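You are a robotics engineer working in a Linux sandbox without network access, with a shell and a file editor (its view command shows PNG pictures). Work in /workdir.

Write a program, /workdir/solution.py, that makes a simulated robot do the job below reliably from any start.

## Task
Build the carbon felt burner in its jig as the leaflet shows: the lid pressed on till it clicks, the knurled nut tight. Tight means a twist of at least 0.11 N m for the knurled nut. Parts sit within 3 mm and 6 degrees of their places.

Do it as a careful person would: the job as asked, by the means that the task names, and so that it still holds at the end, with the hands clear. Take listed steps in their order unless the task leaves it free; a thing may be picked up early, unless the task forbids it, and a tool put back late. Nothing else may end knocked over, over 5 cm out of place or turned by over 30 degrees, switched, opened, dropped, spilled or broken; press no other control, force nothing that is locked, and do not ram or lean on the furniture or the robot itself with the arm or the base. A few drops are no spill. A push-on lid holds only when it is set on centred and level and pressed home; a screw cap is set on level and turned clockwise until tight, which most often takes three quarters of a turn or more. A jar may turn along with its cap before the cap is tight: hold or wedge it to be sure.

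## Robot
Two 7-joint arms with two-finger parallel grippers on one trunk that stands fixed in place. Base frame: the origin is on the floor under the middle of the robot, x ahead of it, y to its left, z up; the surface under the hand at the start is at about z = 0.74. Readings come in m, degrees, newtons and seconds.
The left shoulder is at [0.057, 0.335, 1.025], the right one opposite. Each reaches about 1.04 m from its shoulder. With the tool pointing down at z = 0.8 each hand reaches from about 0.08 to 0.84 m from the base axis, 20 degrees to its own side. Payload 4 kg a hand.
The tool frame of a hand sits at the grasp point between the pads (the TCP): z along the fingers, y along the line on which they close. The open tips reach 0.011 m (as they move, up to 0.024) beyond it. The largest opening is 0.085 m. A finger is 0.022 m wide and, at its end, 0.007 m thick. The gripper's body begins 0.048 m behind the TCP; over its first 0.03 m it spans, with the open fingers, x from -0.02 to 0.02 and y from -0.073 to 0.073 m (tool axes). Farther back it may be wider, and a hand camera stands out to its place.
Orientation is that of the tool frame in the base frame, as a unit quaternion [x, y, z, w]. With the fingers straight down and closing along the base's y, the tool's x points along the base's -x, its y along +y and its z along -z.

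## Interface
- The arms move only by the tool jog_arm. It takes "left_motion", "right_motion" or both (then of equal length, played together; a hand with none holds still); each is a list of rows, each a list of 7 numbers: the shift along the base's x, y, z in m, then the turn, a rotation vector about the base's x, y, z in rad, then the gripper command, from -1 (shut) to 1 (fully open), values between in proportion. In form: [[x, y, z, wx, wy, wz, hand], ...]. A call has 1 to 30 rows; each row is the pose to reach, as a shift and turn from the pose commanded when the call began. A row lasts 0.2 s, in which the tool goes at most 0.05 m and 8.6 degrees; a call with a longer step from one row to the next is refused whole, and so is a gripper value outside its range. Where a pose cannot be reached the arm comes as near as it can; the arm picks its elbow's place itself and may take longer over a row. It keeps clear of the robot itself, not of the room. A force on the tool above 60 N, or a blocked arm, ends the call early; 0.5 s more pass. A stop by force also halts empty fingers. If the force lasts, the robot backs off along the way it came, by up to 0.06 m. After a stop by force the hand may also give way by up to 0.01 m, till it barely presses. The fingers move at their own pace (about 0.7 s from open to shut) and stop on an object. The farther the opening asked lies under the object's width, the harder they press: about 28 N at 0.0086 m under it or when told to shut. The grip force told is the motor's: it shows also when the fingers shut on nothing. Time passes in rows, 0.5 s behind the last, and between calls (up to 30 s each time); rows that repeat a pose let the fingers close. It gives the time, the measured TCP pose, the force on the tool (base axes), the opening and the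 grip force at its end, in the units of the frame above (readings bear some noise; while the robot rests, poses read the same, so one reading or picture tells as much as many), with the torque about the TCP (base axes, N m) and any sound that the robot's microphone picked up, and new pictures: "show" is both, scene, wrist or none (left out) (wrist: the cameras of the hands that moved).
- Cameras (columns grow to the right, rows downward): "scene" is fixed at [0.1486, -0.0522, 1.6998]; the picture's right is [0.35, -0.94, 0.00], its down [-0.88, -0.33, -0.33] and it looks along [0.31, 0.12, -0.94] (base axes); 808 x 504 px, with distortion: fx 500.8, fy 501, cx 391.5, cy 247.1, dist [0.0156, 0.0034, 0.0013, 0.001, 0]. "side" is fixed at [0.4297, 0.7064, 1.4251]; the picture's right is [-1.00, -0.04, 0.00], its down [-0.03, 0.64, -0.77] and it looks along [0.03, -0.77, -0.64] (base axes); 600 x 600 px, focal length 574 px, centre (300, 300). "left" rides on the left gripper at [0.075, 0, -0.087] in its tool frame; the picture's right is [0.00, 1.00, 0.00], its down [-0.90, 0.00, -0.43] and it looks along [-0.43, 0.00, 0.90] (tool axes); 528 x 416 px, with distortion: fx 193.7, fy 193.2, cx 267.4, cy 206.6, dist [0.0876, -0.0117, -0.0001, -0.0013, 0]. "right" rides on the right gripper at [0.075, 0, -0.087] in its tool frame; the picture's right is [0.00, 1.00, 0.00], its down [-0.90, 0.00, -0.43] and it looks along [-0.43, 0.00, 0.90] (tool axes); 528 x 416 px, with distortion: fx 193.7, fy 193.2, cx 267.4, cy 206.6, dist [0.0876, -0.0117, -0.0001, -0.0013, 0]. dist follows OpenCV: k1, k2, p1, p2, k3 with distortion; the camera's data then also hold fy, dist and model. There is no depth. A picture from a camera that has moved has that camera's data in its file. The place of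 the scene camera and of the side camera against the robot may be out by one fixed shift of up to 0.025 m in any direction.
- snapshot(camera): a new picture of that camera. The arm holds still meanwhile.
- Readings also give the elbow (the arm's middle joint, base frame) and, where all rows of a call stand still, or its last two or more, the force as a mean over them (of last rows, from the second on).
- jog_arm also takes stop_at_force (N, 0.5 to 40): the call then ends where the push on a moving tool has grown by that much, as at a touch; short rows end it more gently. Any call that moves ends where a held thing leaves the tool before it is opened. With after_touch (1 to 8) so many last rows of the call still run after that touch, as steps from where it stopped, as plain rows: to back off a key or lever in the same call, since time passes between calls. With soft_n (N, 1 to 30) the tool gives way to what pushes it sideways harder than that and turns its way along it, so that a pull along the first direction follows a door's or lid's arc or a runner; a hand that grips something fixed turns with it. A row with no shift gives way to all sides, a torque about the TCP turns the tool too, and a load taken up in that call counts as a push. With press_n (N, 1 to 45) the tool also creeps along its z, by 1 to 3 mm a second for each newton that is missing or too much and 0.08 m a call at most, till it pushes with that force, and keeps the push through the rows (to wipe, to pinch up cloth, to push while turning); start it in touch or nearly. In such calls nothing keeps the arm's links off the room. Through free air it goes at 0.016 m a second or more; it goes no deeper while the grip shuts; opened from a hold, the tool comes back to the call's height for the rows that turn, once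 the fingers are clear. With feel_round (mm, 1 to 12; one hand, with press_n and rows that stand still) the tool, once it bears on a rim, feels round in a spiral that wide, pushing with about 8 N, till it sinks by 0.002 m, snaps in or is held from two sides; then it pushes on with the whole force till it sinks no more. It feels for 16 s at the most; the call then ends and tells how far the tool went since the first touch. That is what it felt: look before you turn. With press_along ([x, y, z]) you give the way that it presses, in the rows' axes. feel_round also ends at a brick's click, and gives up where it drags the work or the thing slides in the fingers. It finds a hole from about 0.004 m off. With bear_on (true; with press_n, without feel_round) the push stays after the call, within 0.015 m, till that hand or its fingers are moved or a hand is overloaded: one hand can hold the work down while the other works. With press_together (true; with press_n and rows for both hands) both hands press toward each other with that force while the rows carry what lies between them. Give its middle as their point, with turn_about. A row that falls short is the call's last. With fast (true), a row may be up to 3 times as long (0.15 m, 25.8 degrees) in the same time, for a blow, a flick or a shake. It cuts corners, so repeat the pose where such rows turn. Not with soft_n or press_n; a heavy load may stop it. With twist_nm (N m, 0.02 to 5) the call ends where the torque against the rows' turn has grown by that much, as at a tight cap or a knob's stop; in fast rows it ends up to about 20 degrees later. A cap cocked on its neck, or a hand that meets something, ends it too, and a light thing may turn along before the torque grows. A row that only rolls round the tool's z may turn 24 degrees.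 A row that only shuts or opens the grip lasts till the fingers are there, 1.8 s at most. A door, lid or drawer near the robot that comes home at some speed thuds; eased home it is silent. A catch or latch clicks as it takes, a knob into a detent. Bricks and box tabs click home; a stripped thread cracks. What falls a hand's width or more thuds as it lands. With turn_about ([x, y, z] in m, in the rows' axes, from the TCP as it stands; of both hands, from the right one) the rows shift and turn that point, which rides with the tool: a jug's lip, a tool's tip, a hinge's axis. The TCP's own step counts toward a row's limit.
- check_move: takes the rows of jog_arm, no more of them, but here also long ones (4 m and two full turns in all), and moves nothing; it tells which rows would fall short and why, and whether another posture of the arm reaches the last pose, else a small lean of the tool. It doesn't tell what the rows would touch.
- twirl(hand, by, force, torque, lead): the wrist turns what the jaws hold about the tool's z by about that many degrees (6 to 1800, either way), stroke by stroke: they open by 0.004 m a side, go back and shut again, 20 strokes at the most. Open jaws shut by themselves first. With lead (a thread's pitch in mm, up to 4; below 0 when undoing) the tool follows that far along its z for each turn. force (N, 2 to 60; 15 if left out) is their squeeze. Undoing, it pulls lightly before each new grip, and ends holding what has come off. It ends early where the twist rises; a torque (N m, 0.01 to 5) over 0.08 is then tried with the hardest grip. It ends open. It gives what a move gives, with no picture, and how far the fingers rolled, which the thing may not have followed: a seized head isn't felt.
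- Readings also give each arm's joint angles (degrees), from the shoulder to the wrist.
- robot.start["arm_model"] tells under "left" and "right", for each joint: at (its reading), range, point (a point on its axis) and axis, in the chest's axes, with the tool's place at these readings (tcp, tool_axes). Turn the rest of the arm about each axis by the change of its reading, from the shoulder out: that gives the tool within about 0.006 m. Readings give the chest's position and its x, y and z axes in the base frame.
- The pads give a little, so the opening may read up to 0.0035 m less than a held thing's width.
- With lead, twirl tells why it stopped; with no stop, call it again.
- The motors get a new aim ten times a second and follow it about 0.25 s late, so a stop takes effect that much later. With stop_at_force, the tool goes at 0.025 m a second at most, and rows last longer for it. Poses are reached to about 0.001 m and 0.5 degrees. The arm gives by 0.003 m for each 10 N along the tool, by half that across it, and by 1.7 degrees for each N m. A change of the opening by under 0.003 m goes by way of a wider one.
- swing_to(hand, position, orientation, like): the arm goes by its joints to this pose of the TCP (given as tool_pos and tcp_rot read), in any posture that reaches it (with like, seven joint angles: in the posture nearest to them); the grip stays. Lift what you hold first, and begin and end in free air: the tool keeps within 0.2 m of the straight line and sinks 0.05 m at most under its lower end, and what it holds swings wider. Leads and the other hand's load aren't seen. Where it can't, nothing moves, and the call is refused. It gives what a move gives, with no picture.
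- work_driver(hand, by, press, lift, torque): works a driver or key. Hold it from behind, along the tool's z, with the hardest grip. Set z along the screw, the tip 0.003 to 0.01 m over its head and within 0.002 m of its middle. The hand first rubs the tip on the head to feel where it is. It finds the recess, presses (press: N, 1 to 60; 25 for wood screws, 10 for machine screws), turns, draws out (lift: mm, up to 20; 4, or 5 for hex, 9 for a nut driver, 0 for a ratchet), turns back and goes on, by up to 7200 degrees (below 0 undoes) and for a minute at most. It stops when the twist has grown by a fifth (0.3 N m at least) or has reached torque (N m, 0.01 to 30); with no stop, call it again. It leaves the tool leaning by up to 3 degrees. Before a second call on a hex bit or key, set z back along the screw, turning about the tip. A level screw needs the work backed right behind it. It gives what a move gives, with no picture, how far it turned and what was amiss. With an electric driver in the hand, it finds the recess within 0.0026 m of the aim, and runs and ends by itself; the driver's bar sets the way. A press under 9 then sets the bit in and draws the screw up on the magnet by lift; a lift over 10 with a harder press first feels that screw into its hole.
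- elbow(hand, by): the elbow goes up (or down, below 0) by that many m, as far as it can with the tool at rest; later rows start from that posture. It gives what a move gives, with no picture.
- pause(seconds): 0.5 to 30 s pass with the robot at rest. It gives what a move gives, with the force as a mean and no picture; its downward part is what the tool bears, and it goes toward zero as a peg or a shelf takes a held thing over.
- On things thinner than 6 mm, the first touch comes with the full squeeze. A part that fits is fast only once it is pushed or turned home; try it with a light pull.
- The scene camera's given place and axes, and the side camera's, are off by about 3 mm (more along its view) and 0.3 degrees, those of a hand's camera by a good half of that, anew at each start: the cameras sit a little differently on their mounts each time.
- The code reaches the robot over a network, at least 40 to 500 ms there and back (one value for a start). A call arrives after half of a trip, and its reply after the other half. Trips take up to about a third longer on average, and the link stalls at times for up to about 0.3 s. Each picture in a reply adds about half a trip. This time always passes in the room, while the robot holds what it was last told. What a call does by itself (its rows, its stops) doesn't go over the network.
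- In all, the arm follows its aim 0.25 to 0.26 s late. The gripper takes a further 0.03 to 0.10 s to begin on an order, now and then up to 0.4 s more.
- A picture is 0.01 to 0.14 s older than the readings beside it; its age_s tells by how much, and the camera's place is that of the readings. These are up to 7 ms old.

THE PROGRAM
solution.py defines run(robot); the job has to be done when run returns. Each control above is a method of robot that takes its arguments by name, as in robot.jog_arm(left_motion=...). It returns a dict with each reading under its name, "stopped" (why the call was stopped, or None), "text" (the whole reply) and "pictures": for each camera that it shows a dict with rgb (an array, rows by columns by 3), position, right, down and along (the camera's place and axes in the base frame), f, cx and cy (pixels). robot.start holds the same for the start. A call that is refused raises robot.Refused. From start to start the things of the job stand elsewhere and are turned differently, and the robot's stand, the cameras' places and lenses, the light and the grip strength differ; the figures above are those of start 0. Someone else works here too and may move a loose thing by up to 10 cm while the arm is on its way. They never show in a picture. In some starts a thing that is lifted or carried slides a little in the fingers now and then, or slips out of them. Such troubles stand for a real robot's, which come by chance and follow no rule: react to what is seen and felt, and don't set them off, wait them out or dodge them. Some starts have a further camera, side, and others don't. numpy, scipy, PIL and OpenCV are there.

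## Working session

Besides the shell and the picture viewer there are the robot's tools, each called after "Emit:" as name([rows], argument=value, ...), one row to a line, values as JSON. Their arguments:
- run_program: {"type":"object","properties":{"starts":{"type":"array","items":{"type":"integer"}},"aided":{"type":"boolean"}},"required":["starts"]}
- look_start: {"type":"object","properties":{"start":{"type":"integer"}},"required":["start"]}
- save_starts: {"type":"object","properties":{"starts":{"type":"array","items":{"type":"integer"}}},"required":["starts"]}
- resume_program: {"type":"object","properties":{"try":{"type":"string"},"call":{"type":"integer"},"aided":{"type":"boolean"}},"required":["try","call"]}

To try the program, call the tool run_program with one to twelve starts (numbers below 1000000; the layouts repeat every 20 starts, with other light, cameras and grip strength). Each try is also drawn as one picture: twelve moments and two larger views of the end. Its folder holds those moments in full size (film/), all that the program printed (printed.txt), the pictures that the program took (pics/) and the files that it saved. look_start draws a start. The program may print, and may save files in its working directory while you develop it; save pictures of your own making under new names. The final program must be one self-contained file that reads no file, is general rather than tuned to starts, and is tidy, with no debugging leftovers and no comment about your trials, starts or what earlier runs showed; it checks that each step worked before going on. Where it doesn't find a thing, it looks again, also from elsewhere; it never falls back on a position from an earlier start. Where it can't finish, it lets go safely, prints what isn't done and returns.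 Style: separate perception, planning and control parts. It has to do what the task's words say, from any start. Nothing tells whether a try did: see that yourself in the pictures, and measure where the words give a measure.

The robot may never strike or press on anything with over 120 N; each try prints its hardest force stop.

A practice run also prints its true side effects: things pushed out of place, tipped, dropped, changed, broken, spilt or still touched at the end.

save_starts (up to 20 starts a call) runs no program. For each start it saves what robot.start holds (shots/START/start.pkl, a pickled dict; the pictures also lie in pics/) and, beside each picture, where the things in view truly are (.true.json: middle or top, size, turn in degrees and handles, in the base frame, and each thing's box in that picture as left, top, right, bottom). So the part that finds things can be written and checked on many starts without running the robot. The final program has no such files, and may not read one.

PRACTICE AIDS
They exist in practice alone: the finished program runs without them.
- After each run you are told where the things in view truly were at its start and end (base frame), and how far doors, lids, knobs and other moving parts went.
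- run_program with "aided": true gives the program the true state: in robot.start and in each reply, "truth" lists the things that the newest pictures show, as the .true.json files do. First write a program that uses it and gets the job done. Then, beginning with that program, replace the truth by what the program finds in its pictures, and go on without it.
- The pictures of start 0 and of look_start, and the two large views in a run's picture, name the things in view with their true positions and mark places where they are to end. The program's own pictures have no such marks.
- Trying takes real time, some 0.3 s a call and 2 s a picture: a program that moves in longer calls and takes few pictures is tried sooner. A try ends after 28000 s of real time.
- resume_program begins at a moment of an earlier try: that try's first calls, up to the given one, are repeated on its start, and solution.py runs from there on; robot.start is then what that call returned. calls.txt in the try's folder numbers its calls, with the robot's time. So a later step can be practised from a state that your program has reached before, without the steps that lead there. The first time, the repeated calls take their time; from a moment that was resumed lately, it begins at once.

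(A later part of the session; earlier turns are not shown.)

```bash
cd /workdir && cat src/c_view.py src/d_calib.py src/e_fit.py
```

```text
# ======================================================================================
# Perception: pictures
# ======================================================================================

CAMERA_IN_TOOL = np.array([0.075, 0.0, -0.087])
CAMERA_AXES_IN_TOOL = np.array([[0.0, 1.0, 0.0], [-0.9026, 0.0, -0.4305], [-0.4305, 0.0, 0.9026]])


def sample(image, uv, how=cv2.INTER_LINEAR):
    """The image's values at pixel positions of any shape; zero outside of it."""
    flat = np.asarray(uv, np.float32).reshape(-1, 2)
    count = len(flat)
    grid = np.concatenate([flat, np.zeros((512 - count % 512, 2), np.float32)]).reshape(-1, 512, 2)
    values = cv2.remap(image, grid, None, how)
    return values.reshape((-1,) + image.shape[2:])[:count].reshape(uv.shape[:-1] + image.shape[2:])


def blur(image, sigma):
    return cv2.GaussianBlur(image, (0, 0), sigma)


def masked_blur(image, mask, sigma):
    weight = mask.astype(np.float32)
    return blur(image * weight, sigma) / (blur(weight, sigma) + 1e-4)


def ramp(value, low, high):
    """0 at low, 1 at high, flat beyond."""
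    return np.clip((value - low) / (high - low), 0, 1)


@dataclass
class Camera:
    """What is learnt about a hand's camera in the course of the job."""
    mount: np.ndarray = field(default_factory=lambda: np.zeros(6))      # shift and turn in its own axes
    offset: np.ndarray = field(default_factory=lambda: np.zeros(3))     # from its told place to the arm's reading
    wood: np.ndarray = None                                             # the colours of board and mat
    mat: np.ndarray = None


class View:
    """A picture of a hand's camera, with the camera's pose and the pixels that the gripper leaves free."""

    def __init__(self, picture, camera, width):
        self.camera = camera
        self.rgb = np.asarray(picture["rgb"])[..., :3]
        self.focal = np.array([picture["f"], picture.get("fy", picture["f"])], float)
        self.principal = np.array([picture["cx"], picture["cy"]], float)
        self.distortion = np.array(picture.get("dist", np.zeros(5)), float)
        left, _, right = np.linalg.svd(np.array([picture["right"], picture["down"], picture["along"]], float))
        self.told_axes, self.told_position = left @ right, np.array(picture["position"], float)
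        self.tool_rotation = self.told_axes.T @ CAMERA_AXES_IN_TOOL
        self.set_mount(camera.mount)
        self.free = self._free_pixels(width)

    @property
    def tool_position(self):
        return self.told_position + self.camera.offset - self.tool_rotation @ CAMERA_IN_TOOL

    def set_mount(self, mount):
        self.position = self.told_position + self.camera.offset + mount[:3] @ self.told_axes
        self.axes = Rotation.from_rotvec(-mount[3:]).as_matrix() @ self.told_axes

    def project(self, points):
        local = (points - self.position) @ self.axes.T
        depth = np.maximum(local[..., 2], 0.004)
        x, y = np.clip(local[..., 0] / depth, -2, 2), np.clip(local[..., 1] / depth, -2, 2)
        k1, k2, p1, p2, k3 = self.distortion
        r2 = np.minimum(x * x + y * y, 3.2)
        gain = 1 + r2 * (k1 + r2 * (k2 + r2 * k3))
        bent = np.stack([x * gain + 2 * p1 * x * y + p2 * (r2 + 2 * x * x),
                         y * gain + 2 * p2 * x * y + p1 * (r2 + 2 * y * y)], -1)
        return bent * self.focal + self.principal

    def sees(self, points):
        return sample(self.free, self.project(points), cv2.INTER_NEAREST) > 0

    def _free_pixels(self, width):
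        free = np.ones(self.rgb.shape[:2], np.uint8)
        for hull in gripper_hulls(width):
            mix = np.linspace(0, 1, 5)[:, None, None, None]
            points = (mix * hull[:, None] + (1 - mix) * hull).reshape(-1, 3)
            uv = self.project(self.tool_position + points @ self.tool_rotation.T)
            cv2.fillConvexPoly(free, cv2.convexHull(np.round(uv).astype(np.int32)), 0)
        return cv2.erode(free, np.ones((7, 7), np.uint8), borderValue=0)

    @cached_property
    def colour(self):
        """Brightness, red against green and yellow against blue, as logarithms."""
        red, green, blue = cv2.split(blur(np.log(self.rgb.astype(np.float32) + 12), 0.7))
        return cv2.merge([(red + green + blue) / 3, red - green, (red + green) / 2 - blue])

    @cached_property
    def tones(self):
        """Brightness against the wood's; hue from wood (0) to mat (1); tint, which is 0 on both."""
        colour = self.colour - self.camera.wood.astype(np.float32)
        span = (self.camera.mat - self.camera.wood)[1:].astype(np.float32)
        hue = colour[..., 1:] @ span / (span @ span)
        tint = colour[..., 1:] @ unit(np.array([-span[1], span[0]]))
        return colour[..., 0], hue, tint

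    @cached_property
    def materials(self):
        """For each material, how much each pixel looks like it."""
        light, hue, tint = self.tones
        grey = ramp(tint, 0.02, 0.055) * ramp(hue, -0.1, 0.2)
        looks = {"brass": ramp(tint, -0.05, -0.13),
                 "brown": ramp(hue, -0.1, -0.45) * ramp(tint, -0.05, 0.0) * ramp(light, 0.0, -0.3) ** 0.25,
                 "black": grey * ramp(light, -0.5, -0.75),
                 "white": grey * ramp(light, -0.35, 0.0),
                 "steel": grey * ramp(light, -1.0, -0.65)}
        return {name: (look * self.free).astype(np.float32) for name, look in looks.items()}

    @cached_property
    def gradient(self):
        """Along columns and along rows, each for the three tones."""
        light, hue, tint = self.tones
        mixed = cv2.merge([light, 0.45 * hue, 2.0 * tint])
        return [cv2.Sobel(mixed, cv2.CV_32F, 1 - k, k, ksize=1) / 2 for k in (0, 1)]

    @cached_property
    def blue(self):
        """The channel in which a steel rim is brighter than all round it."""
        return self.colour[..., 0] - 2 / 3 * self.colour[..., 2]

    @cached_property
    def edge_field(self):
        """Each pixel's edge direction as a doubled angle; the length nears 1 on a clean edge."""
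        gx, gy = self.gradient
        xx, yy, xy = (blur((a * b).sum(2), 0.8) for a, b in ((gx, gx), (gy, gy), (gx, gy)))
        size = np.sqrt(xx + yy + 1e-9)
        scale = self.free / size / (size + 0.03)
        return cv2.merge([(xx - yy) * scale, 2 * xy * scale])
def calibrate_mount(views, bench):
    """The camera's true seat on the hand, from pictures of the board taken while it turns on the spot.

    The pictures are laid onto the board's plane and the mount is changed until they agree.
    """
    count = len(views)
    spread = np.r_[[0.002] * 3, [0.003] * 3, np.tile([0.0002] * 3 + [0.0006] * 3, count)]
    state = np.zeros(len(spread))
    for step in (0.003, 0.0015, 0.001):
        x, y = np.meshgrid(np.arange(-0.13, 0.11, step), np.arange(-0.15, 0.15, step), indexing="ij")
        points = np.stack([x, y, 0 * x], -1) + bench.tin
        points[..., 2] = np.clip(bench.height(points, 0.004), BOARD_TOP, JIG_TOP - 0.002)
        for _ in range(2):
            images, masks = [], []
            for view, own in zip(views, state[6:].reshape(count, 6)):
                view.set_mount(state[:6] + own)
                masks.append(view.sees(points))
                flat = sample(blur(view.colour[..., 0], 400 * step), view.project(points))
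                detail = masked_blur(flat, masks[-1], 1.2) - masked_blur(flat, masks[-1], 3.6)
                images.append(np.tanh(detail / 0.15))
            masks = np.array([cv2.erode(m.astype(np.uint8), np.ones((7, 7), np.uint8)) for m in masks], float)
            share = masks / np.maximum(masks.sum(0), 1)
            mean = (share * images).sum(0)
            slope = np.stack(np.gradient(mean, step) + (np.zeros_like(mean),), -1)
            used = (masks.sum(0) >= 2) & (np.linalg.norm(slope, axis=-1) * step > 0.008)
            slope, share, masks = slope[used], share[:, used], masks[:, used]
            error = np.array(images)[:, used] - mean[used]
            jacobian = np.zeros((count, used.sum(), len(state)))
            for i, view in enumerate(views):
                ray = points[used] - view.position
                across = slope - np.outer((slope * ray).sum(1) / ray[:, 2], UP)
                jacobian[i, :, :6] = np.c_[across @ view.axes.T, np.cross(ray, across) @ view.axes.T]
                jacobian[i, :, 6 + 6 * i:12 + 6 * i] = jacobian[i, :, :6]
            jacobian = (jacobian - (share[..., None] * jacobian).sum(0)).reshape(-1, len(state))
            weight = (masks / (1 + (error / 0.08) ** 2)).ravel() / 0.3 ** 2
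            normal = jacobian.T @ (jacobian * weight[:, None]) + np.diag(spread ** -2)
            state += np.linalg.solve(normal, jacobian.T @ (weight * error.ravel()) - state / spread ** 2)
    return state[:6]
# ======================================================================================
# Perception: fitting the drawing of a part to pictures
# ======================================================================================

def hidden_by(solid, points, eye):
    """Which points, in a part's own frame and in mm, the part hides from the eye."""
    ray = eye - points
    a = (ray[:, :2] ** 2).sum(1) + 1e-9
    b = (points[:, :2] * ray[:, :2]).sum(1)
    c = (points[:, :2] ** 2).sum(1)
    rise = np.where(abs(ray[:, 2]) < 1e-6, 1e-6, ray[:, 2])
    hidden = np.zeros(len(points), bool)
    for inner, outer, bottom, top in solid:
        ends = np.sort([(bottom + 0.9 - points[:, 2]) / rise, (top - 0.9 - points[:, 2]) / rise], 0).clip(0, 1)
        far = (a * ends ** 2 + 2 * b * ends + c).max(0)
        t = np.clip(-b / a, ends[0], ends[1])
        near = a * t * t + 2 * b * t + c
        hidden |= (ends[1] > ends[0]) & (far > (inner + 0.5) ** 2) & (near < (outer - 0.5) ** 2)
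    return hidden


@dataclass
class Outline:
    """Points on the visible lines of a part, in the base frame."""
    points: np.ndarray
    tangents: np.ndarray
    outward: np.ndarray
    curve: np.ndarray       # which line of the drawing each point is on
    bright: np.ndarray      # a thin bright line rather than an edge
    weight: np.ndarray


@lru_cache(maxsize=None)
def circle_points(part):
    """Rows of radius, angle, height, curve, whether it is a bright line, whether a line and an edge coincide."""
    rows = []
    for index, (radius, height) in enumerate(part.edges + part.lines):
        doubled = any(abs(radius - r) < 1 and abs(height - z) < 1 for r, z in part.edges) and \
            any(abs(radius - r) < 1 and abs(height - z) < 1 for r, z in part.lines)
        number = 2 * int(20 * np.clip(radius / part.radius / 1000, 0.4, 1))
        rows += [(radius, (k + 0.5) * 2 * np.pi / number, height, index, index >= len(part.edges), doubled)
                 for k in range(number)]
    return np.array(rows, float)


def eye_frame(part, pose, view):
    """A frame of the part whose first axis points toward the camera, and the camera in it, in mm."""
    eye = (view.position - pose.centre) * 1000
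    toward = unit(eye - (eye @ pose.axis) * pose.axis + 1e-9)
    frame = np.stack([toward, np.cross(pose.axis, toward), pose.axis])
    return frame, frame @ eye + part.height * 500 * UP


def outline(part, pose, view):
    frame, eye = eye_frame(part, pose, view)
    half = part.height * 500
    radius, angle, height, curve, bright, doubled = circle_points(part).T
    facing = (height - half) * (eye[2] - half) > 0
    rows = np.c_[radius, angle, height, curve, bright, np.where(facing, 1, 0.5), 0 * angle]
    rows = rows[(doubled == 0) | (facing == (bright > 0))]
    _, radius, bottom, top = part.solid[0]
    if eye[0] > 3 * radius:
        number = int(np.clip(5 * (top - bottom) / radius, 2, 12))
        flanks = [(radius, side * np.arccos(radius / eye[0]), height, curve[-1] + 1, 0, 0.7, 1)
                  for side in (-1, 1) for height in np.linspace(bottom, top, number + 2)[1:-1]]
        rows = np.vstack([rows, flanks])
    outward = np.stack([np.cos(rows[:, 1]), np.sin(rows[:, 1]), np.zeros(len(rows))], 1)
    local = rows[:, :1] * outward + rows[:, 2:3] * UP
    shown = ~hidden_by(part.solid + part.cover, local, eye)
    rows, outward, local = rows[shown], outward[shown], local[shown]
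    tangents = np.where(rows[:, 6:] > 0, UP, outward[:, [1, 0, 2]] * [-1, 1, 0])
    return Outline(pose.centre + (local - half * UP) @ frame / 1000, tangents @ frame, outward @ frame,
                   rows[:, 3].astype(int), rows[:, 4] > 0, rows[:, 5])


def image_normals(view, points, tangents):
    uv = view.project(points)
    along = unit(view.project(points + 1e-4 * tangents) - uv + 1e-12)
    return uv, np.stack([-along[..., 1], along[..., 0]], -1)


def edge_offsets(view, points, tangents, reach, bright=False):
    """For each point: the pixels to the best edge across it, its clarity, and pixels per metre of shift."""
    uv, normal = image_normals(view, points, tangents)
    steps = np.arange(-reach - 0.25, reach + 0.3, 0.25)
    line = uv[:, None] + steps[None, :, None] * normal[:, None]
    gx, gy = (sample(g, line, cv2.INTER_CUBIC) for g in view.gradient)
    strength = np.linalg.norm(gx * normal[:, None, :1] + gy * normal[:, None, 1:], axis=2)
    if np.any(bright):
        middle, left, right = (sample(view.blue, line[bright] + k * normal[bright, None], cv2.INTER_CUBIC)
                               for k in (0, -1.5, 1.5))
        strength[bright] = np.maximum(middle - (left + right) / 2, 0)
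    inner = strength[:, 1:-1]
    peaks = (inner >= strength[:, :-2]) & (inner > strength[:, 2:])
    appeal = peaks * np.sqrt(inner) * np.exp(-(steps[1:-1] / reach) ** 2)
    best, row = appeal.argmax(1) + 1, np.arange(len(uv))
    before, peak, after = (strength[row, best + k] for k in (-1, 0, 1))
    found = (appeal.max(1) > 0) & (sample(view.free, uv, cv2.INTER_NEAREST) > 0)
    offset = steps[best] + 0.125 * (before - after) / np.minimum(before - 2 * peak + after, -1e-9)
    gain = np.stack([((view.project(points + 1e-5 * e) - uv) * normal).sum(1) * 1e5 for e in np.eye(3)], 1)
    return np.where(found, offset, 0), found * peak ** 2 / (peak ** 2 + 0.04 ** 2), gain


def refine_pose(part, pose, views, shift=(0.005, 0.005, 0.003), lean=(0.2, 0.2, 0.2), reaches=(3, 2.5, 2, 1.5, 1.5, 1.2, 1.2)):
    """Moves the drawing onto the edges in the views; shift and lean say how far it may be off."""
    curves = len(part.edges) + len(part.lines) + 1
    spread = np.r_[shift, lean, [0.0001] * curves] + 1e-8
    moved = np.zeros(len(spread))
    for reach in reaches:
        normal, pull = np.diag(spread ** -2), -moved / spread ** 2
        for view in views:
            shape = outline(part, pose, view)
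            points = shape.points + shape.outward * moved[6:][shape.curve, None]
            offset, clarity, gain = edge_offsets(view, points, shape.tangents, reach, shape.bright)
            jacobian = np.c_[gain, np.cross(points - pose.centre, gain),
                             np.eye(curves)[shape.curve] * (gain * shape.outward).sum(1, keepdims=True)]
            weight = shape.weight * clarity / (1 + (offset / (0.4 * reach)) ** 2)
            normal += jacobian.T @ (jacobian * weight[:, None])
            pull += jacobian.T @ (weight * offset)
        step = np.linalg.solve(normal, pull)
        moved += step
        pose = Pose(pose.centre + step[:3], Rotation.from_rotvec(step[3:6]).apply(pose.axis))
    return pose


RING = np.array([heading(15 * k + 7.5) for k in range(24)])


def surface_points(part, pose, view):
    """Points on the part's end face and flank, with how squarely the camera sees each."""
    frame, eye = eye_frame(part, pose, view)
    inner, outer, bottom, top = part.solid[-1] if eye[2] > part.height * 500 else part.solid[0]
    level = top if eye[2] > part.height * 500 else bottom
    face = RING * (inner + outer) / 2 + level * UP
    _, radius, bottom, top = part.solid[0]
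    near = RING[RING[:, 0] > 0.5] * radius
    flank = np.vstack([near + (bottom + share * (top - bottom)) * UP for share in (0.25, 0.5, 0.75)])
    slant = abs(unit(eye - level * UP))
    weight = np.r_[np.full(len(face), slant[2] ** 2), np.full(len(flank), 0.5 * slant[0] ** 2)]
    return pose.centre + (np.vstack([face, flank]) / 1000 - part.height / 2 * UP) @ frame, weight


def surround_pixels(part, pose, view):
    """Pixels just outside of the part's silhouette."""
    gap = 0.001 + 3 * np.linalg.norm(view.position - pose.centre) / view.focal[0]
    ends = np.vstack([RING * (part.radius + gap) + side * (part.height + gap) / 2 * UP for side in (-1, 1)])
    uv = view.project(pose.centre + ends @ frame_about(pose.axis)).astype(np.float32)
    return cv2.convexHull(uv)[:, 0]


def exactness(part, pose, views):
    """The share of the drawing that lies on an edge to within a fraction of a pixel."""
    hits, weights = [], []
    for view in views:
        shape = outline(part, pose, view)
        offset, clarity, _ = edge_offsets(view, shape.points, shape.tangents, 1.5, shape.bright)
        hits.append(clarity * np.exp(-(offset / 0.7) ** 2))
        weights.append(shape.weight * view.sees(shape.points) + 1e-9)
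    return np.average(np.concatenate(hits), weights=np.concatenate(weights))


def match(part, pose, views, shifts=np.zeros((1, 3))):
    """How well the part at this pose, moved by each of the shifts, explains the views: about 0 to 1.5."""
    totals, counts = np.zeros((3, len(shifts))), np.full((3, len(shifts)), 1e-6)
    for view in views:
        slide = (view.project(pose.centre + shifts) - view.project(pose.centre))[:, None].astype(np.float32)
        shape = outline(part, pose, view)
        uv, normal = image_normals(view, shape.points, shape.tangents)
        doubled = np.stack([normal[:, 0] ** 2 - normal[:, 1] ** 2, 2 * normal[:, 0] * normal[:, 1]], 1)
        looks = view.materials[part.material]
        surface, squareness = surface_points(part, pose, view)
        surface, outside = view.project(surface), surround_pixels(part, pose, view)
        terms = ((uv, shape.weight, (sample(view.edge_field, uv + slide) * doubled).sum(2)),
                 (surface, squareness, sample(looks, surface + slide)),
                 (outside, np.ones(len(outside)), sample(looks, outside + slide)))
        for k, (pixels, weight, values) in enumerate(terms):
            totals[k] += values @ weight
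            counts[k] += np.maximum(sample(view.free, pixels + slide, cv2.INTER_NEAREST) @ weight, 0.3 * weight.sum())
    edges, inside, outside = totals / counts
    return edges + 0.6 * (inside - outside)
```

```bash
cd /workdir && cat src/f_bench.py src/g_parts.py
```

```text
# ======================================================================================
# Perception: the board, the jig and the leaflet
# ======================================================================================

@dataclass
class Bench:
    """The things that stay where they are."""
    board: np.ndarray           # the middle of the board, at z = 0
    yaw: float
    tin: np.ndarray             # the foot of the tin's axis, at z = 0
    leaflet: tuple = None       # the middle of its lower edge, and the direction in which it leans away
    built: list = field(default_factory=list)       # the parts that are in the burner

    def on_board(self, points):
        """Points in the board's own frame."""
        return (points - self.board) @ turn(UP, self.yaw)

    def height(self, points, margin=0.0):
        """The top of the table, board or jig under each point."""
        local = self.on_board(points)[..., :2]
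        from_tin = abs(local - self.on_board(self.tin)[:2]).max(-1)
        return np.where(from_tin < JIG_HALF + margin, JIG_TOP,
                        np.where((abs(local) < BOARD_HALF + margin).all(-1), BOARD_TOP, TABLE_TOP))

    def in_jig(self, points):
        return abs(self.on_board(points) - self.on_board(self.tin))[..., :2].max(-1) < TIN_HALF

    def ground(self, points):
        """What a loose part could rest on under each point: the height, with the burner as it now stands."""
        inside = self.in_jig(points)
        top = np.where(inside, TUBE.seat, self.height(points))
        if inside.any():
            radius = 1000 * np.linalg.norm((points - self.tin)[..., :2], axis=-1)
            for part in [TIN] + self.built:
                for inner, outer, _, high in part.solid:
                    over = (radius > inner - 1) & (radius < outer + 1)
                    top = np.where(over, np.maximum(top, part.seat + high / 1000), top)
        return top

    def leaflet_gap(self, points):
        """How far each point is from the leaflet's wedge; negative inside."""
        if self.leaflet is None:
            return np.ones(points.shape[:-1])
        foot, away = self.leaflet
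        lean = np.radians(LEAFLET_LEAN)
        relative = points - foot
        before = relative[..., 2] * np.sin(lean) - relative @ away * np.cos(lean)
        beside = abs(relative @ np.cross(UP, away)) - LEAFLET_HALF
        return np.maximum(np.maximum(before, beside), points[..., 2] - LEAFLET_TOP)


class Plan:
    """A grid over the table, for laying pictures onto level planes."""

    def __init__(self, step, x=(0.12, 0.95), y=(-0.6, 0.6)):
        self.step = step
        self.points = np.stack(np.broadcast_arrays(np.arange(*x, step)[:, None], np.arange(*y, step), 0.0), -1)

    def lay(self, views, picture_of, height):
        """The mean over the views of picture_of(view) at each grid point, and how much it was seen."""
        points = self.points + np.asarray(height)[..., None] * UP
        total = weights = 0
        for view in views:
            uv = view.project(points)
            weight = sample(view.free, uv, cv2.INTER_NEAREST) * 0.08 / ((points - view.position) ** 2).sum(-1)
            total, weights = total + weight * sample(picture_of(view), uv), weights + weight
        return (total / (weights + 1e-6)).astype(np.float32), weights

    def best_pattern(self, image, pattern, size, yaws):
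        """The place and yaw at which pattern(x, y), which reaches size from its middle, fits the image best."""
        reach = np.arange(-int(size / self.step), int(size / self.step) + 1) * self.step
        local = np.stack(np.broadcast_arrays(reach[:, None], reach, 0.0), -1)
        best = (-np.inf,)
        for yaw in yaws:
            kernel = pattern(*np.moveaxis(local @ turn(UP, yaw), -1, 0)[:2]).astype(np.float32)
            fit = cv2.filter2D(image, -1, kernel / abs(kernel).sum(), borderType=cv2.BORDER_CONSTANT)
            best = max(best, (float(fit.max()), int(fit.argmax()), yaw))
        return best[0], self.points.reshape(-1, 3)[best[1]].copy(), float(best[2])


def find_bench(views):
    """The board as a patch of wood colour of its size, and the tin as the grey square on it; or None."""
    plan = Plan(0.003)
    warmth, seen = plan.lay(views, lambda view: view.colour[..., 1] + view.colour[..., 2], BOARD_TOP)
    seen = seen > 0
    wood = (ramp(warmth - np.percentile(warmth[seen], 30), 0.25, 0.45) * 2 - 1) * seen
    _, board, yaw = plan.best_pattern(
        wood, lambda x, y: rectangle(x, y, BOARD_HALF) * 2 - rectangle(x, y, BOARD_HALF + 0.02), 0.28, range(-90, 90, 2))
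    bench = Bench(board, yaw, board)
    inside = (abs(bench.on_board(plan.points)[..., :2]) < BOARD_HALF - 0.004).all(-1)
    fit, bench.tin, _ = plan.best_pattern(
        (-wood * inside).astype(np.float32),
        lambda x, y: rectangle(x, y, (TIN_HALF,) * 2) * 2 - rectangle(x, y, (0.05, 0.05)), 0.075, [yaw])
    return bench if wood[inside].mean() > 0.5 and fit > 0.5 else None


def rectangle(x, y, half):
    return ((abs(x) < half[0]) & (abs(y) < half[1])).astype(float)


def learn_colours(camera, views, bench):
    plan = Plan(0.006)
    beyond = (abs(bench.on_board(plan.points)[..., :2]) - BOARD_HALF).max(-1)
    for name, area in (("wood", beyond < -0.01), ("mat", (beyond > 0.015) & (beyond < 0.06))):
        points = plan.points[area] + BOARD_TOP * UP
        colours = [sample(view.colour, view.project(points))[view.sees(points)] for view in views]
        setattr(camera, name, np.median(np.vstack(colours), 0))


def refine_board(bench, views):
    """Fits the board's upper edges."""
    along = np.linspace(-0.95, 0.95, 40)
    sides = [(np.eye(3)[k] * side * BOARD_HALF[k] + np.outer(along * BOARD_HALF[1 - k], np.eye(3)[1 - k]),
              np.tile(np.eye(3)[1 - k], (len(along), 1))) for k in (0, 1) for side in (-1, 1)]
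    local, directions = (np.vstack(column) for column in zip(*sides))
    for reach in (6, 4, 3, 2):
        rotation = turn(UP, bench.yaw)
        arms = local @ rotation.T
        normal, pull = np.diag([1e4, 1e4, 1e2]), np.zeros(3)
        for view in views:
            offset, clarity, gain = edge_offsets(view, bench.board + arms + BOARD_TOP * UP, directions @ rotation.T, reach)
            jacobian = np.c_[gain[:, :2], np.cross(arms, gain)[:, 2]]
            weight = clarity / (1 + (offset / (0.4 * reach)) ** 2)
            normal += jacobian.T @ (jacobian * weight[:, None])
            pull += jacobian.T @ (weight * offset)
        step = np.linalg.solve(normal, pull)
        bench.board, bench.yaw = bench.board + [step[0], step[1], 0], bench.yaw + np.degrees(step[2])


def find_leaflet(views):
    """The leaflet by its lower edge, where white paper begins on the table; or None."""
    plan = Plan(0.003)
    white, seen = plan.lay(views, lambda view: view.materials["white"], TABLE_TOP)
    fit, foot, yaw = plan.best_pattern(
        ((2 * white - 1) * (seen > 0)).astype(np.float32),
        lambda x, y: rectangle(x - 0.006, y, (0.006, LEAFLET_HALF)) * 2 - rectangle(x, y, (0.012, LEAFLET_HALF + 0.03)),
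        0.25, range(-45, 46))
    return (foot + TABLE_TOP * UP - 0.005 * heading(yaw), heading(yaw)) if fit > 0.45 else None
# ======================================================================================
# Perception: finding the loose parts
# ======================================================================================

LEVEL = (0.004, 0.004, 0.0005), (0, 0, 0.3)     # the play of a part that stands or lies level


@dataclass
class Sighting:
    part: Part
    pose: Pose
    score: float


def hull_points(part, pose):
    """Points on the rims and the flank of a part."""
    rings = {(radius, height) for inner, outer, bottom, top in part.solid
             for radius, height in ((inner, bottom), (outer, bottom), (outer, top), (inner, top),
                                    ((inner + outer) / 2, bottom), (outer, (bottom + top) / 2))}
    local = np.vstack([RING * radius + height * UP for radius, height in sorted(rings)]) / 1000
    return pose.centre + (local - part.height / 2 * UP) @ frame_about(pose.axis)


def resting_height(part, axis, places, bench):
    """The height of the part's middle when it is let down at each of the places with this axis."""
    hull = hull_points(part, Pose(np.zeros(3), axis))
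    hull = hull[hull[:, 2] < hull[:, 2].min() + JIG_TOP - TABLE_TOP]
    return (bench.ground(places[:, None] + hull) - hull[:, 2]).max(1)


def possible_axes(part):
    axes = [UP] + [turn(heading(yaw), tilt) @ UP for tilt, step in ((15, 45), (29, 30), (45, 30), (68, 30))
                   for yaw in range(0, 360, step)] + [heading(yaw) for yaw in range(0, 180, 15)]
    return axes if part.reversible else axes + [-axis for axis in axes[:9]]


def nearest_views(views, place, count):
    """The views that show the place best."""
    def remoteness(view):
        around = place + np.vstack([RING[::4] * 0.02, np.zeros(3)])
        return np.linalg.norm(view.position - place) / (view.sees(around).mean() + 1e-3) ** 2
    return [view for view in sorted(views, key=remoteness)[:count] if remoteness(view) < 2]


def rate(part, pose, views, bench):
    """A sighting whose score also counts whether the part could rest like that."""
    if part.reversible and pose.axis[2] < 0:
        pose = Pose(pose.centre, -pose.axis)
    nudged = [turn(direction, 7) @ pose.axis for direction in RING[::3] @ frame_about(pose.axis)]
    rest, *others = (resting_height(part, axis, pose.centre[None], bench)[0] for axis in [pose.axis] + nudged)
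    doubt = 0.3 * ramp(abs(pose.centre[2] - rest), 0.002, 0.01) + 0.15 * ramp(rest - min(others), 0.0002, 0.001)
    bias = 0.04 * is_square(pose.axis) - 0.1 * (pose.tilt > 100) - doubt * (0.3 if bench.in_jig(pose.centre) else 1)
    return Sighting(part, pose, match(part, pose, views)[0] + bias)


def is_square(axis):
    """Whether a part with this axis stands or lies exactly level."""
    return min(abs(axis[2]), 1 - abs(axis[2])) < 1e-5


def settled(part, pose, bench):
    """A level part's height is known better from the ground that it stands on than from pictures."""
    height = resting_height(part, pose.axis, pose.centre[None], bench)[0]
    if is_square(pose.axis) and abs(height - pose.centre[2]) < 0.003:
        return Pose(np.r_[pose.centre[:2], height], pose.axis)
    return pose


def upper_end_first(part, pose, known_axis, bench):
    """Where both ends look alike, the upper one is as it was let go, or else points up and off the board."""
    if known_axis is None:
        beyond = bench.on_board(pose.centre)[:2] / BOARD_HALF
        known_axis = UP + 0.3 * turn(UP, bench.yaw) @ np.r_[beyond ** 5 / (np.linalg.norm(beyond ** 5) + 1e-9), 0]
    return Pose(pose.centre, -pose.axis) if part.reversible and pose.axis @ known_axis < 0 else pose


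def search_part(part, place, views, bench, reach):
    """The best pose of the part within reach of the place, whichever way it stands, leans or lies."""
    views = nearest_views(views, place, 5 if len(views) == 5 else 4)
    if not views:
        return None
    step = min(0.0025, 0.012 * min(np.linalg.norm(view.position - place) for view in views))
    grid = np.arange(-int(reach / step), int(reach / step) + 1) * step
    places = box_corners(grid, grid, [0])
    places = place * [1, 1, 0] + places[np.linalg.norm(places, axis=1) <= reach]
    around = np.vstack([RING * (reach + part.radius + part.height) * share for share in (0.5, 1)])
    uneven = np.ptp(bench.ground(place + around)) > 0
    guesses = []
    for axis in possible_axes(part):
        if is_square(axis) or uneven:
            centres = places + np.outer(resting_height(part, axis, places, bench), UP)
            middle = Pose(centres.mean(0), axis)
            scores = match(part, middle, views, centres - middle.centre)
            guesses.append((scores.max() - 0.1 * (axis[2] < -0.1), Pose(centres[scores.argmax()], axis)))
    guesses = [pose for _, pose in sorted(guesses, key=lambda guess: -guess[0])]
    poses = [refine_pose(part, pose, views) for pose in guesses[:4]]
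    squares = [pose for pose in guesses if is_square(pose.axis)][:2]
    if poses[0].tilt < 20:
        squares.append(Pose(np.r_[poses[0].centre[:2], resting_height(part, UP, poses[0].centre[None], bench)]))
    poses = [pose for pose in poses if pose.tilt > 7] + [refine_pose(part, pose, views, *LEVEL) for pose in squares]
    return max((rate(part, pose, views, bench) for pose in poses),
               key=lambda seen: seen.score + 0.6 * exactness(part, seen.pose, views))


def open_ground(plan, views, bench):
    """Where on the grid a loose part could be told from its surroundings: not at large things or off the table."""
    strange, _ = plan.lay(views, lambda view: ramp(abs(view.tones[2]), 0.02, 0.055).astype(np.float32), BOARD_TOP)
    ground = (bench.leaflet_gap(plan.points + TABLE_TOP * UP) > 0.008) & (bench.height(plan.points, -0.004) < JIG_TOP)
    _, labels, stats, _ = cv2.connectedComponentsWithStats(((strange > 0.5) & ground).astype(np.uint8))
    large = (stats[:, 2:4].max(1) * plan.step > 0.14)[labels] & (labels > 0)
    return ground & (cv2.dilate(large.astype(np.uint8), np.ones((9, 9), np.uint8)) == 0)


def likely_places(part, plan, ground, views, bench):
    """Places where a lone patch of the part's material and size shows, the clearest first."""
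    height = blur(np.minimum(bench.height(plan.points), BOARD_TOP), 4) + 0.75 * part.height
    looks, _ = plan.lay(views, lambda view: view.materials[part.material], height)
    size = max(part.radius, part.height / 3) + 0.002
    reach = np.arange(-int(size / plan.step) - 8, int(size / plan.step) + 9) * plan.step
    distance = np.hypot(reach[:, None], reach)
    disc, ring = distance < size, abs(distance - size - 0.011) < 0.004
    patch = cv2.filter2D((looks * ground).astype(np.float32), -1, disc / disc.sum() - 1.5 * ring / ring.sum())
    patch = blur(patch, 1.5) * ground
    peaks = (patch == cv2.dilate(patch, (distance < size + 0.008).astype(np.uint8))) & (patch > 0.06)
    return (plan.points + height[..., None] * UP)[peaks][np.argsort(-patch[peaks])]


def overlap(part, place, other):
    return np.linalg.norm((place - other.pose.centre)[:2]) < 0.9 * max(part.radius, other.part.radius) + 0.004


def find_parts(parts, views, bench, margin, spare=1):
    """Sightings of as many of the parts as the views show, no two of them on one spot.

    They are looked for up to the margin beyond the board, each at so many spare places.
    """
    plan = Plan(0.002)
    ground = open_ground(plan, views, bench) & (abs(bench.on_board(plan.points)[..., :2]) < BOARD_HALF + margin).all(-1)
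    candidates = []
    for part in sorted(parts, key=lambda part: (part.material == "steel", -part.radius)):
        taken = [other for other in candidates if other.score > (1.0 if other.part.material != part.material else 1.15)]
        places = [place for place in likely_places(part, plan, ground, views, bench)
                  if not any(overlap(part, place, other) for other in taken)]
        for place in places[:spare + sum(other.material == part.material for other in PARTS)]:
            sighting = search_part(part, place, views, bench, 0.007 + 0.2 * max(part.radius, part.height))
            if sighting and sighting.score > 0.5:
                candidates.append(sighting)
                if sighting.score > 1.2:
                    break
    found = {}
    for sighting in sorted(candidates, key=lambda sighting: -sighting.score - 8 * sighting.part.radius):
        if sighting.part not in found and not any(
                overlap(sighting.part, sighting.pose.centre, other) for other in found.values()):
            found[sighting.part] = sighting
    return found


# ======================================================================================
# Perception: parts in the hand and in the burner
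# ======================================================================================

def seated_pose(part, axis_foot):
    return Pose(axis_foot * [1, 1, 0] + (part.seat + part.height / 2) * UP)


def upper_drawing(part):
    """The drawing of a part of which only the top shows."""
    high = part.height * 1000 - 2
    return replace(part, edges=tuple(edge for edge in part.edges if edge[1] > high),
                   lines=tuple(line for line in part.lines if line[1] > high),
                   solid=tuple((inner, outer, max(bottom, high), top)
                               for inner, outer, bottom, top in part.solid if top > high))


def measure_tin(bench, views):
    """The foot of the tin's axis from its rim, which the parts built in so far partly hide."""
    cover = tuple((inner, outer, bottom + 1000 * (part.seat - BOARD_TOP), top + 1000 * (part.seat - BOARD_TOP))
                  for part in bench.built for inner, outer, bottom, top in part.solid)
    drawing, pose = replace(TIN, cover=cover), seated_pose(TIN, bench.tin)
    if not bench.built:
        grid = np.arange(-0.008, 0.0081, 0.0005)
        shifts = box_corners(grid, grid, [0])
        pose = Pose(pose.centre + shifts[line_brightness(drawing, pose, views, shifts).argmax()])
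    pose = refine_pose(drawing, pose, views, (0.001, 0.001, 0.0005), (0, 0, 0), (2, 1.5, 1.2, 1.2))
    return pose.centre * [1, 1, 0]


def line_brightness(part, pose, views, shifts):
    """How well the part's bright lines, moved by each of the shifts, lie on bright lines of the views."""
    total = np.zeros(len(shifts))
    for view in views:
        shape = outline(part, pose, view)
        uv, normal = image_normals(view, shape.points[shape.bright] + shifts[:, None], shape.tangents[shape.bright])
        middle, left, right = (sample(view.blue, uv + k * normal) for k in (0, -2, 2))
        total += np.tanh((middle - np.maximum(left, right)) / 0.1).clip(0).mean(1)
    return total


def measure_in_burner(part, bench, views):
    """A sighting of the part's top, at or above its seat."""
    drawing, seated = upper_drawing(part), seated_pose(part, bench.tin)
    grid = np.arange(-0.003, 0.0031, 0.00075)
    shifts = box_corners(grid, grid, np.arange(-0.001, part.entry - part.seat + 0.002, 0.001))
    best = Pose(seated.centre + shifts[match(drawing, seated, views, shifts).argmax()])
    lean = (0.1 if best.centre[2] > seated.centre[2] + 0.0025 else 0.01,) * 3
    pose = refine_pose(drawing, best, views, (0.002, 0.002, 0.002), lean, (2, 1.5, 1.2, 1.2))
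    return Sighting(part, Pose(pose.centre) if pose.tilt < 4 else pose, match(drawing, pose, views)[0])


def find_in_jig(part, bench, views):
    """The best sighting of a part that sits on the burner or has fallen into the jig."""
    places = bench.tin + 0.775 * UP + np.vstack([np.zeros(3), 0.032 * RING[::4]])
    sightings = [measure_in_burner(part, bench, views)] + [search_part(part, place, views, bench, 0.019) for place in places]
    return max(filter(None, sightings), key=lambda seen: seen.score)


def measure_in_hand(part, expected, view, loose=False):
    """A sighting of the held part, given and returned in the tool's frame; a loose one may have sunk or turned."""
    rotation, position = view.tool_rotation, view.tool_position
    across, depth = np.arange(-0.006, 0.0061, 0.0005), np.arange(-0.004, 0.0121, 0.001) if loose else [0]
    shifts = box_corners(across, [0], depth) @ rotation.T
    guesses = []
    for degrees in range(-24, 25, 4) if loose else [0]:
        pose = Pose(expected.centre, turn([0, 1, 0], degrees) @ expected.axis).carried_by(position, rotation)
        scores = match(part, pose, [view], shifts) - loose * 20 * abs(shifts @ rotation[:, 0])
        guesses.append((scores.max() - abs(degrees) / 500, Pose(pose.centre + shifts[scores.argmax()], pose.axis)))
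    play = ((0.0003, 0.0003, 0.002), (0.05, 0.05, 0.05)) if loose else ((0.002, 0.002, 0.0001), (0, 0, 0))
    pose = refine_pose(part, max(guesses, key=lambda guess: guess[0])[1], [view], *play, (2.5, 2, 1.5, 1.2, 1.2))
    return Sighting(part, pose.seen_from(position, rotation), match(part, pose, [view])[0])
```

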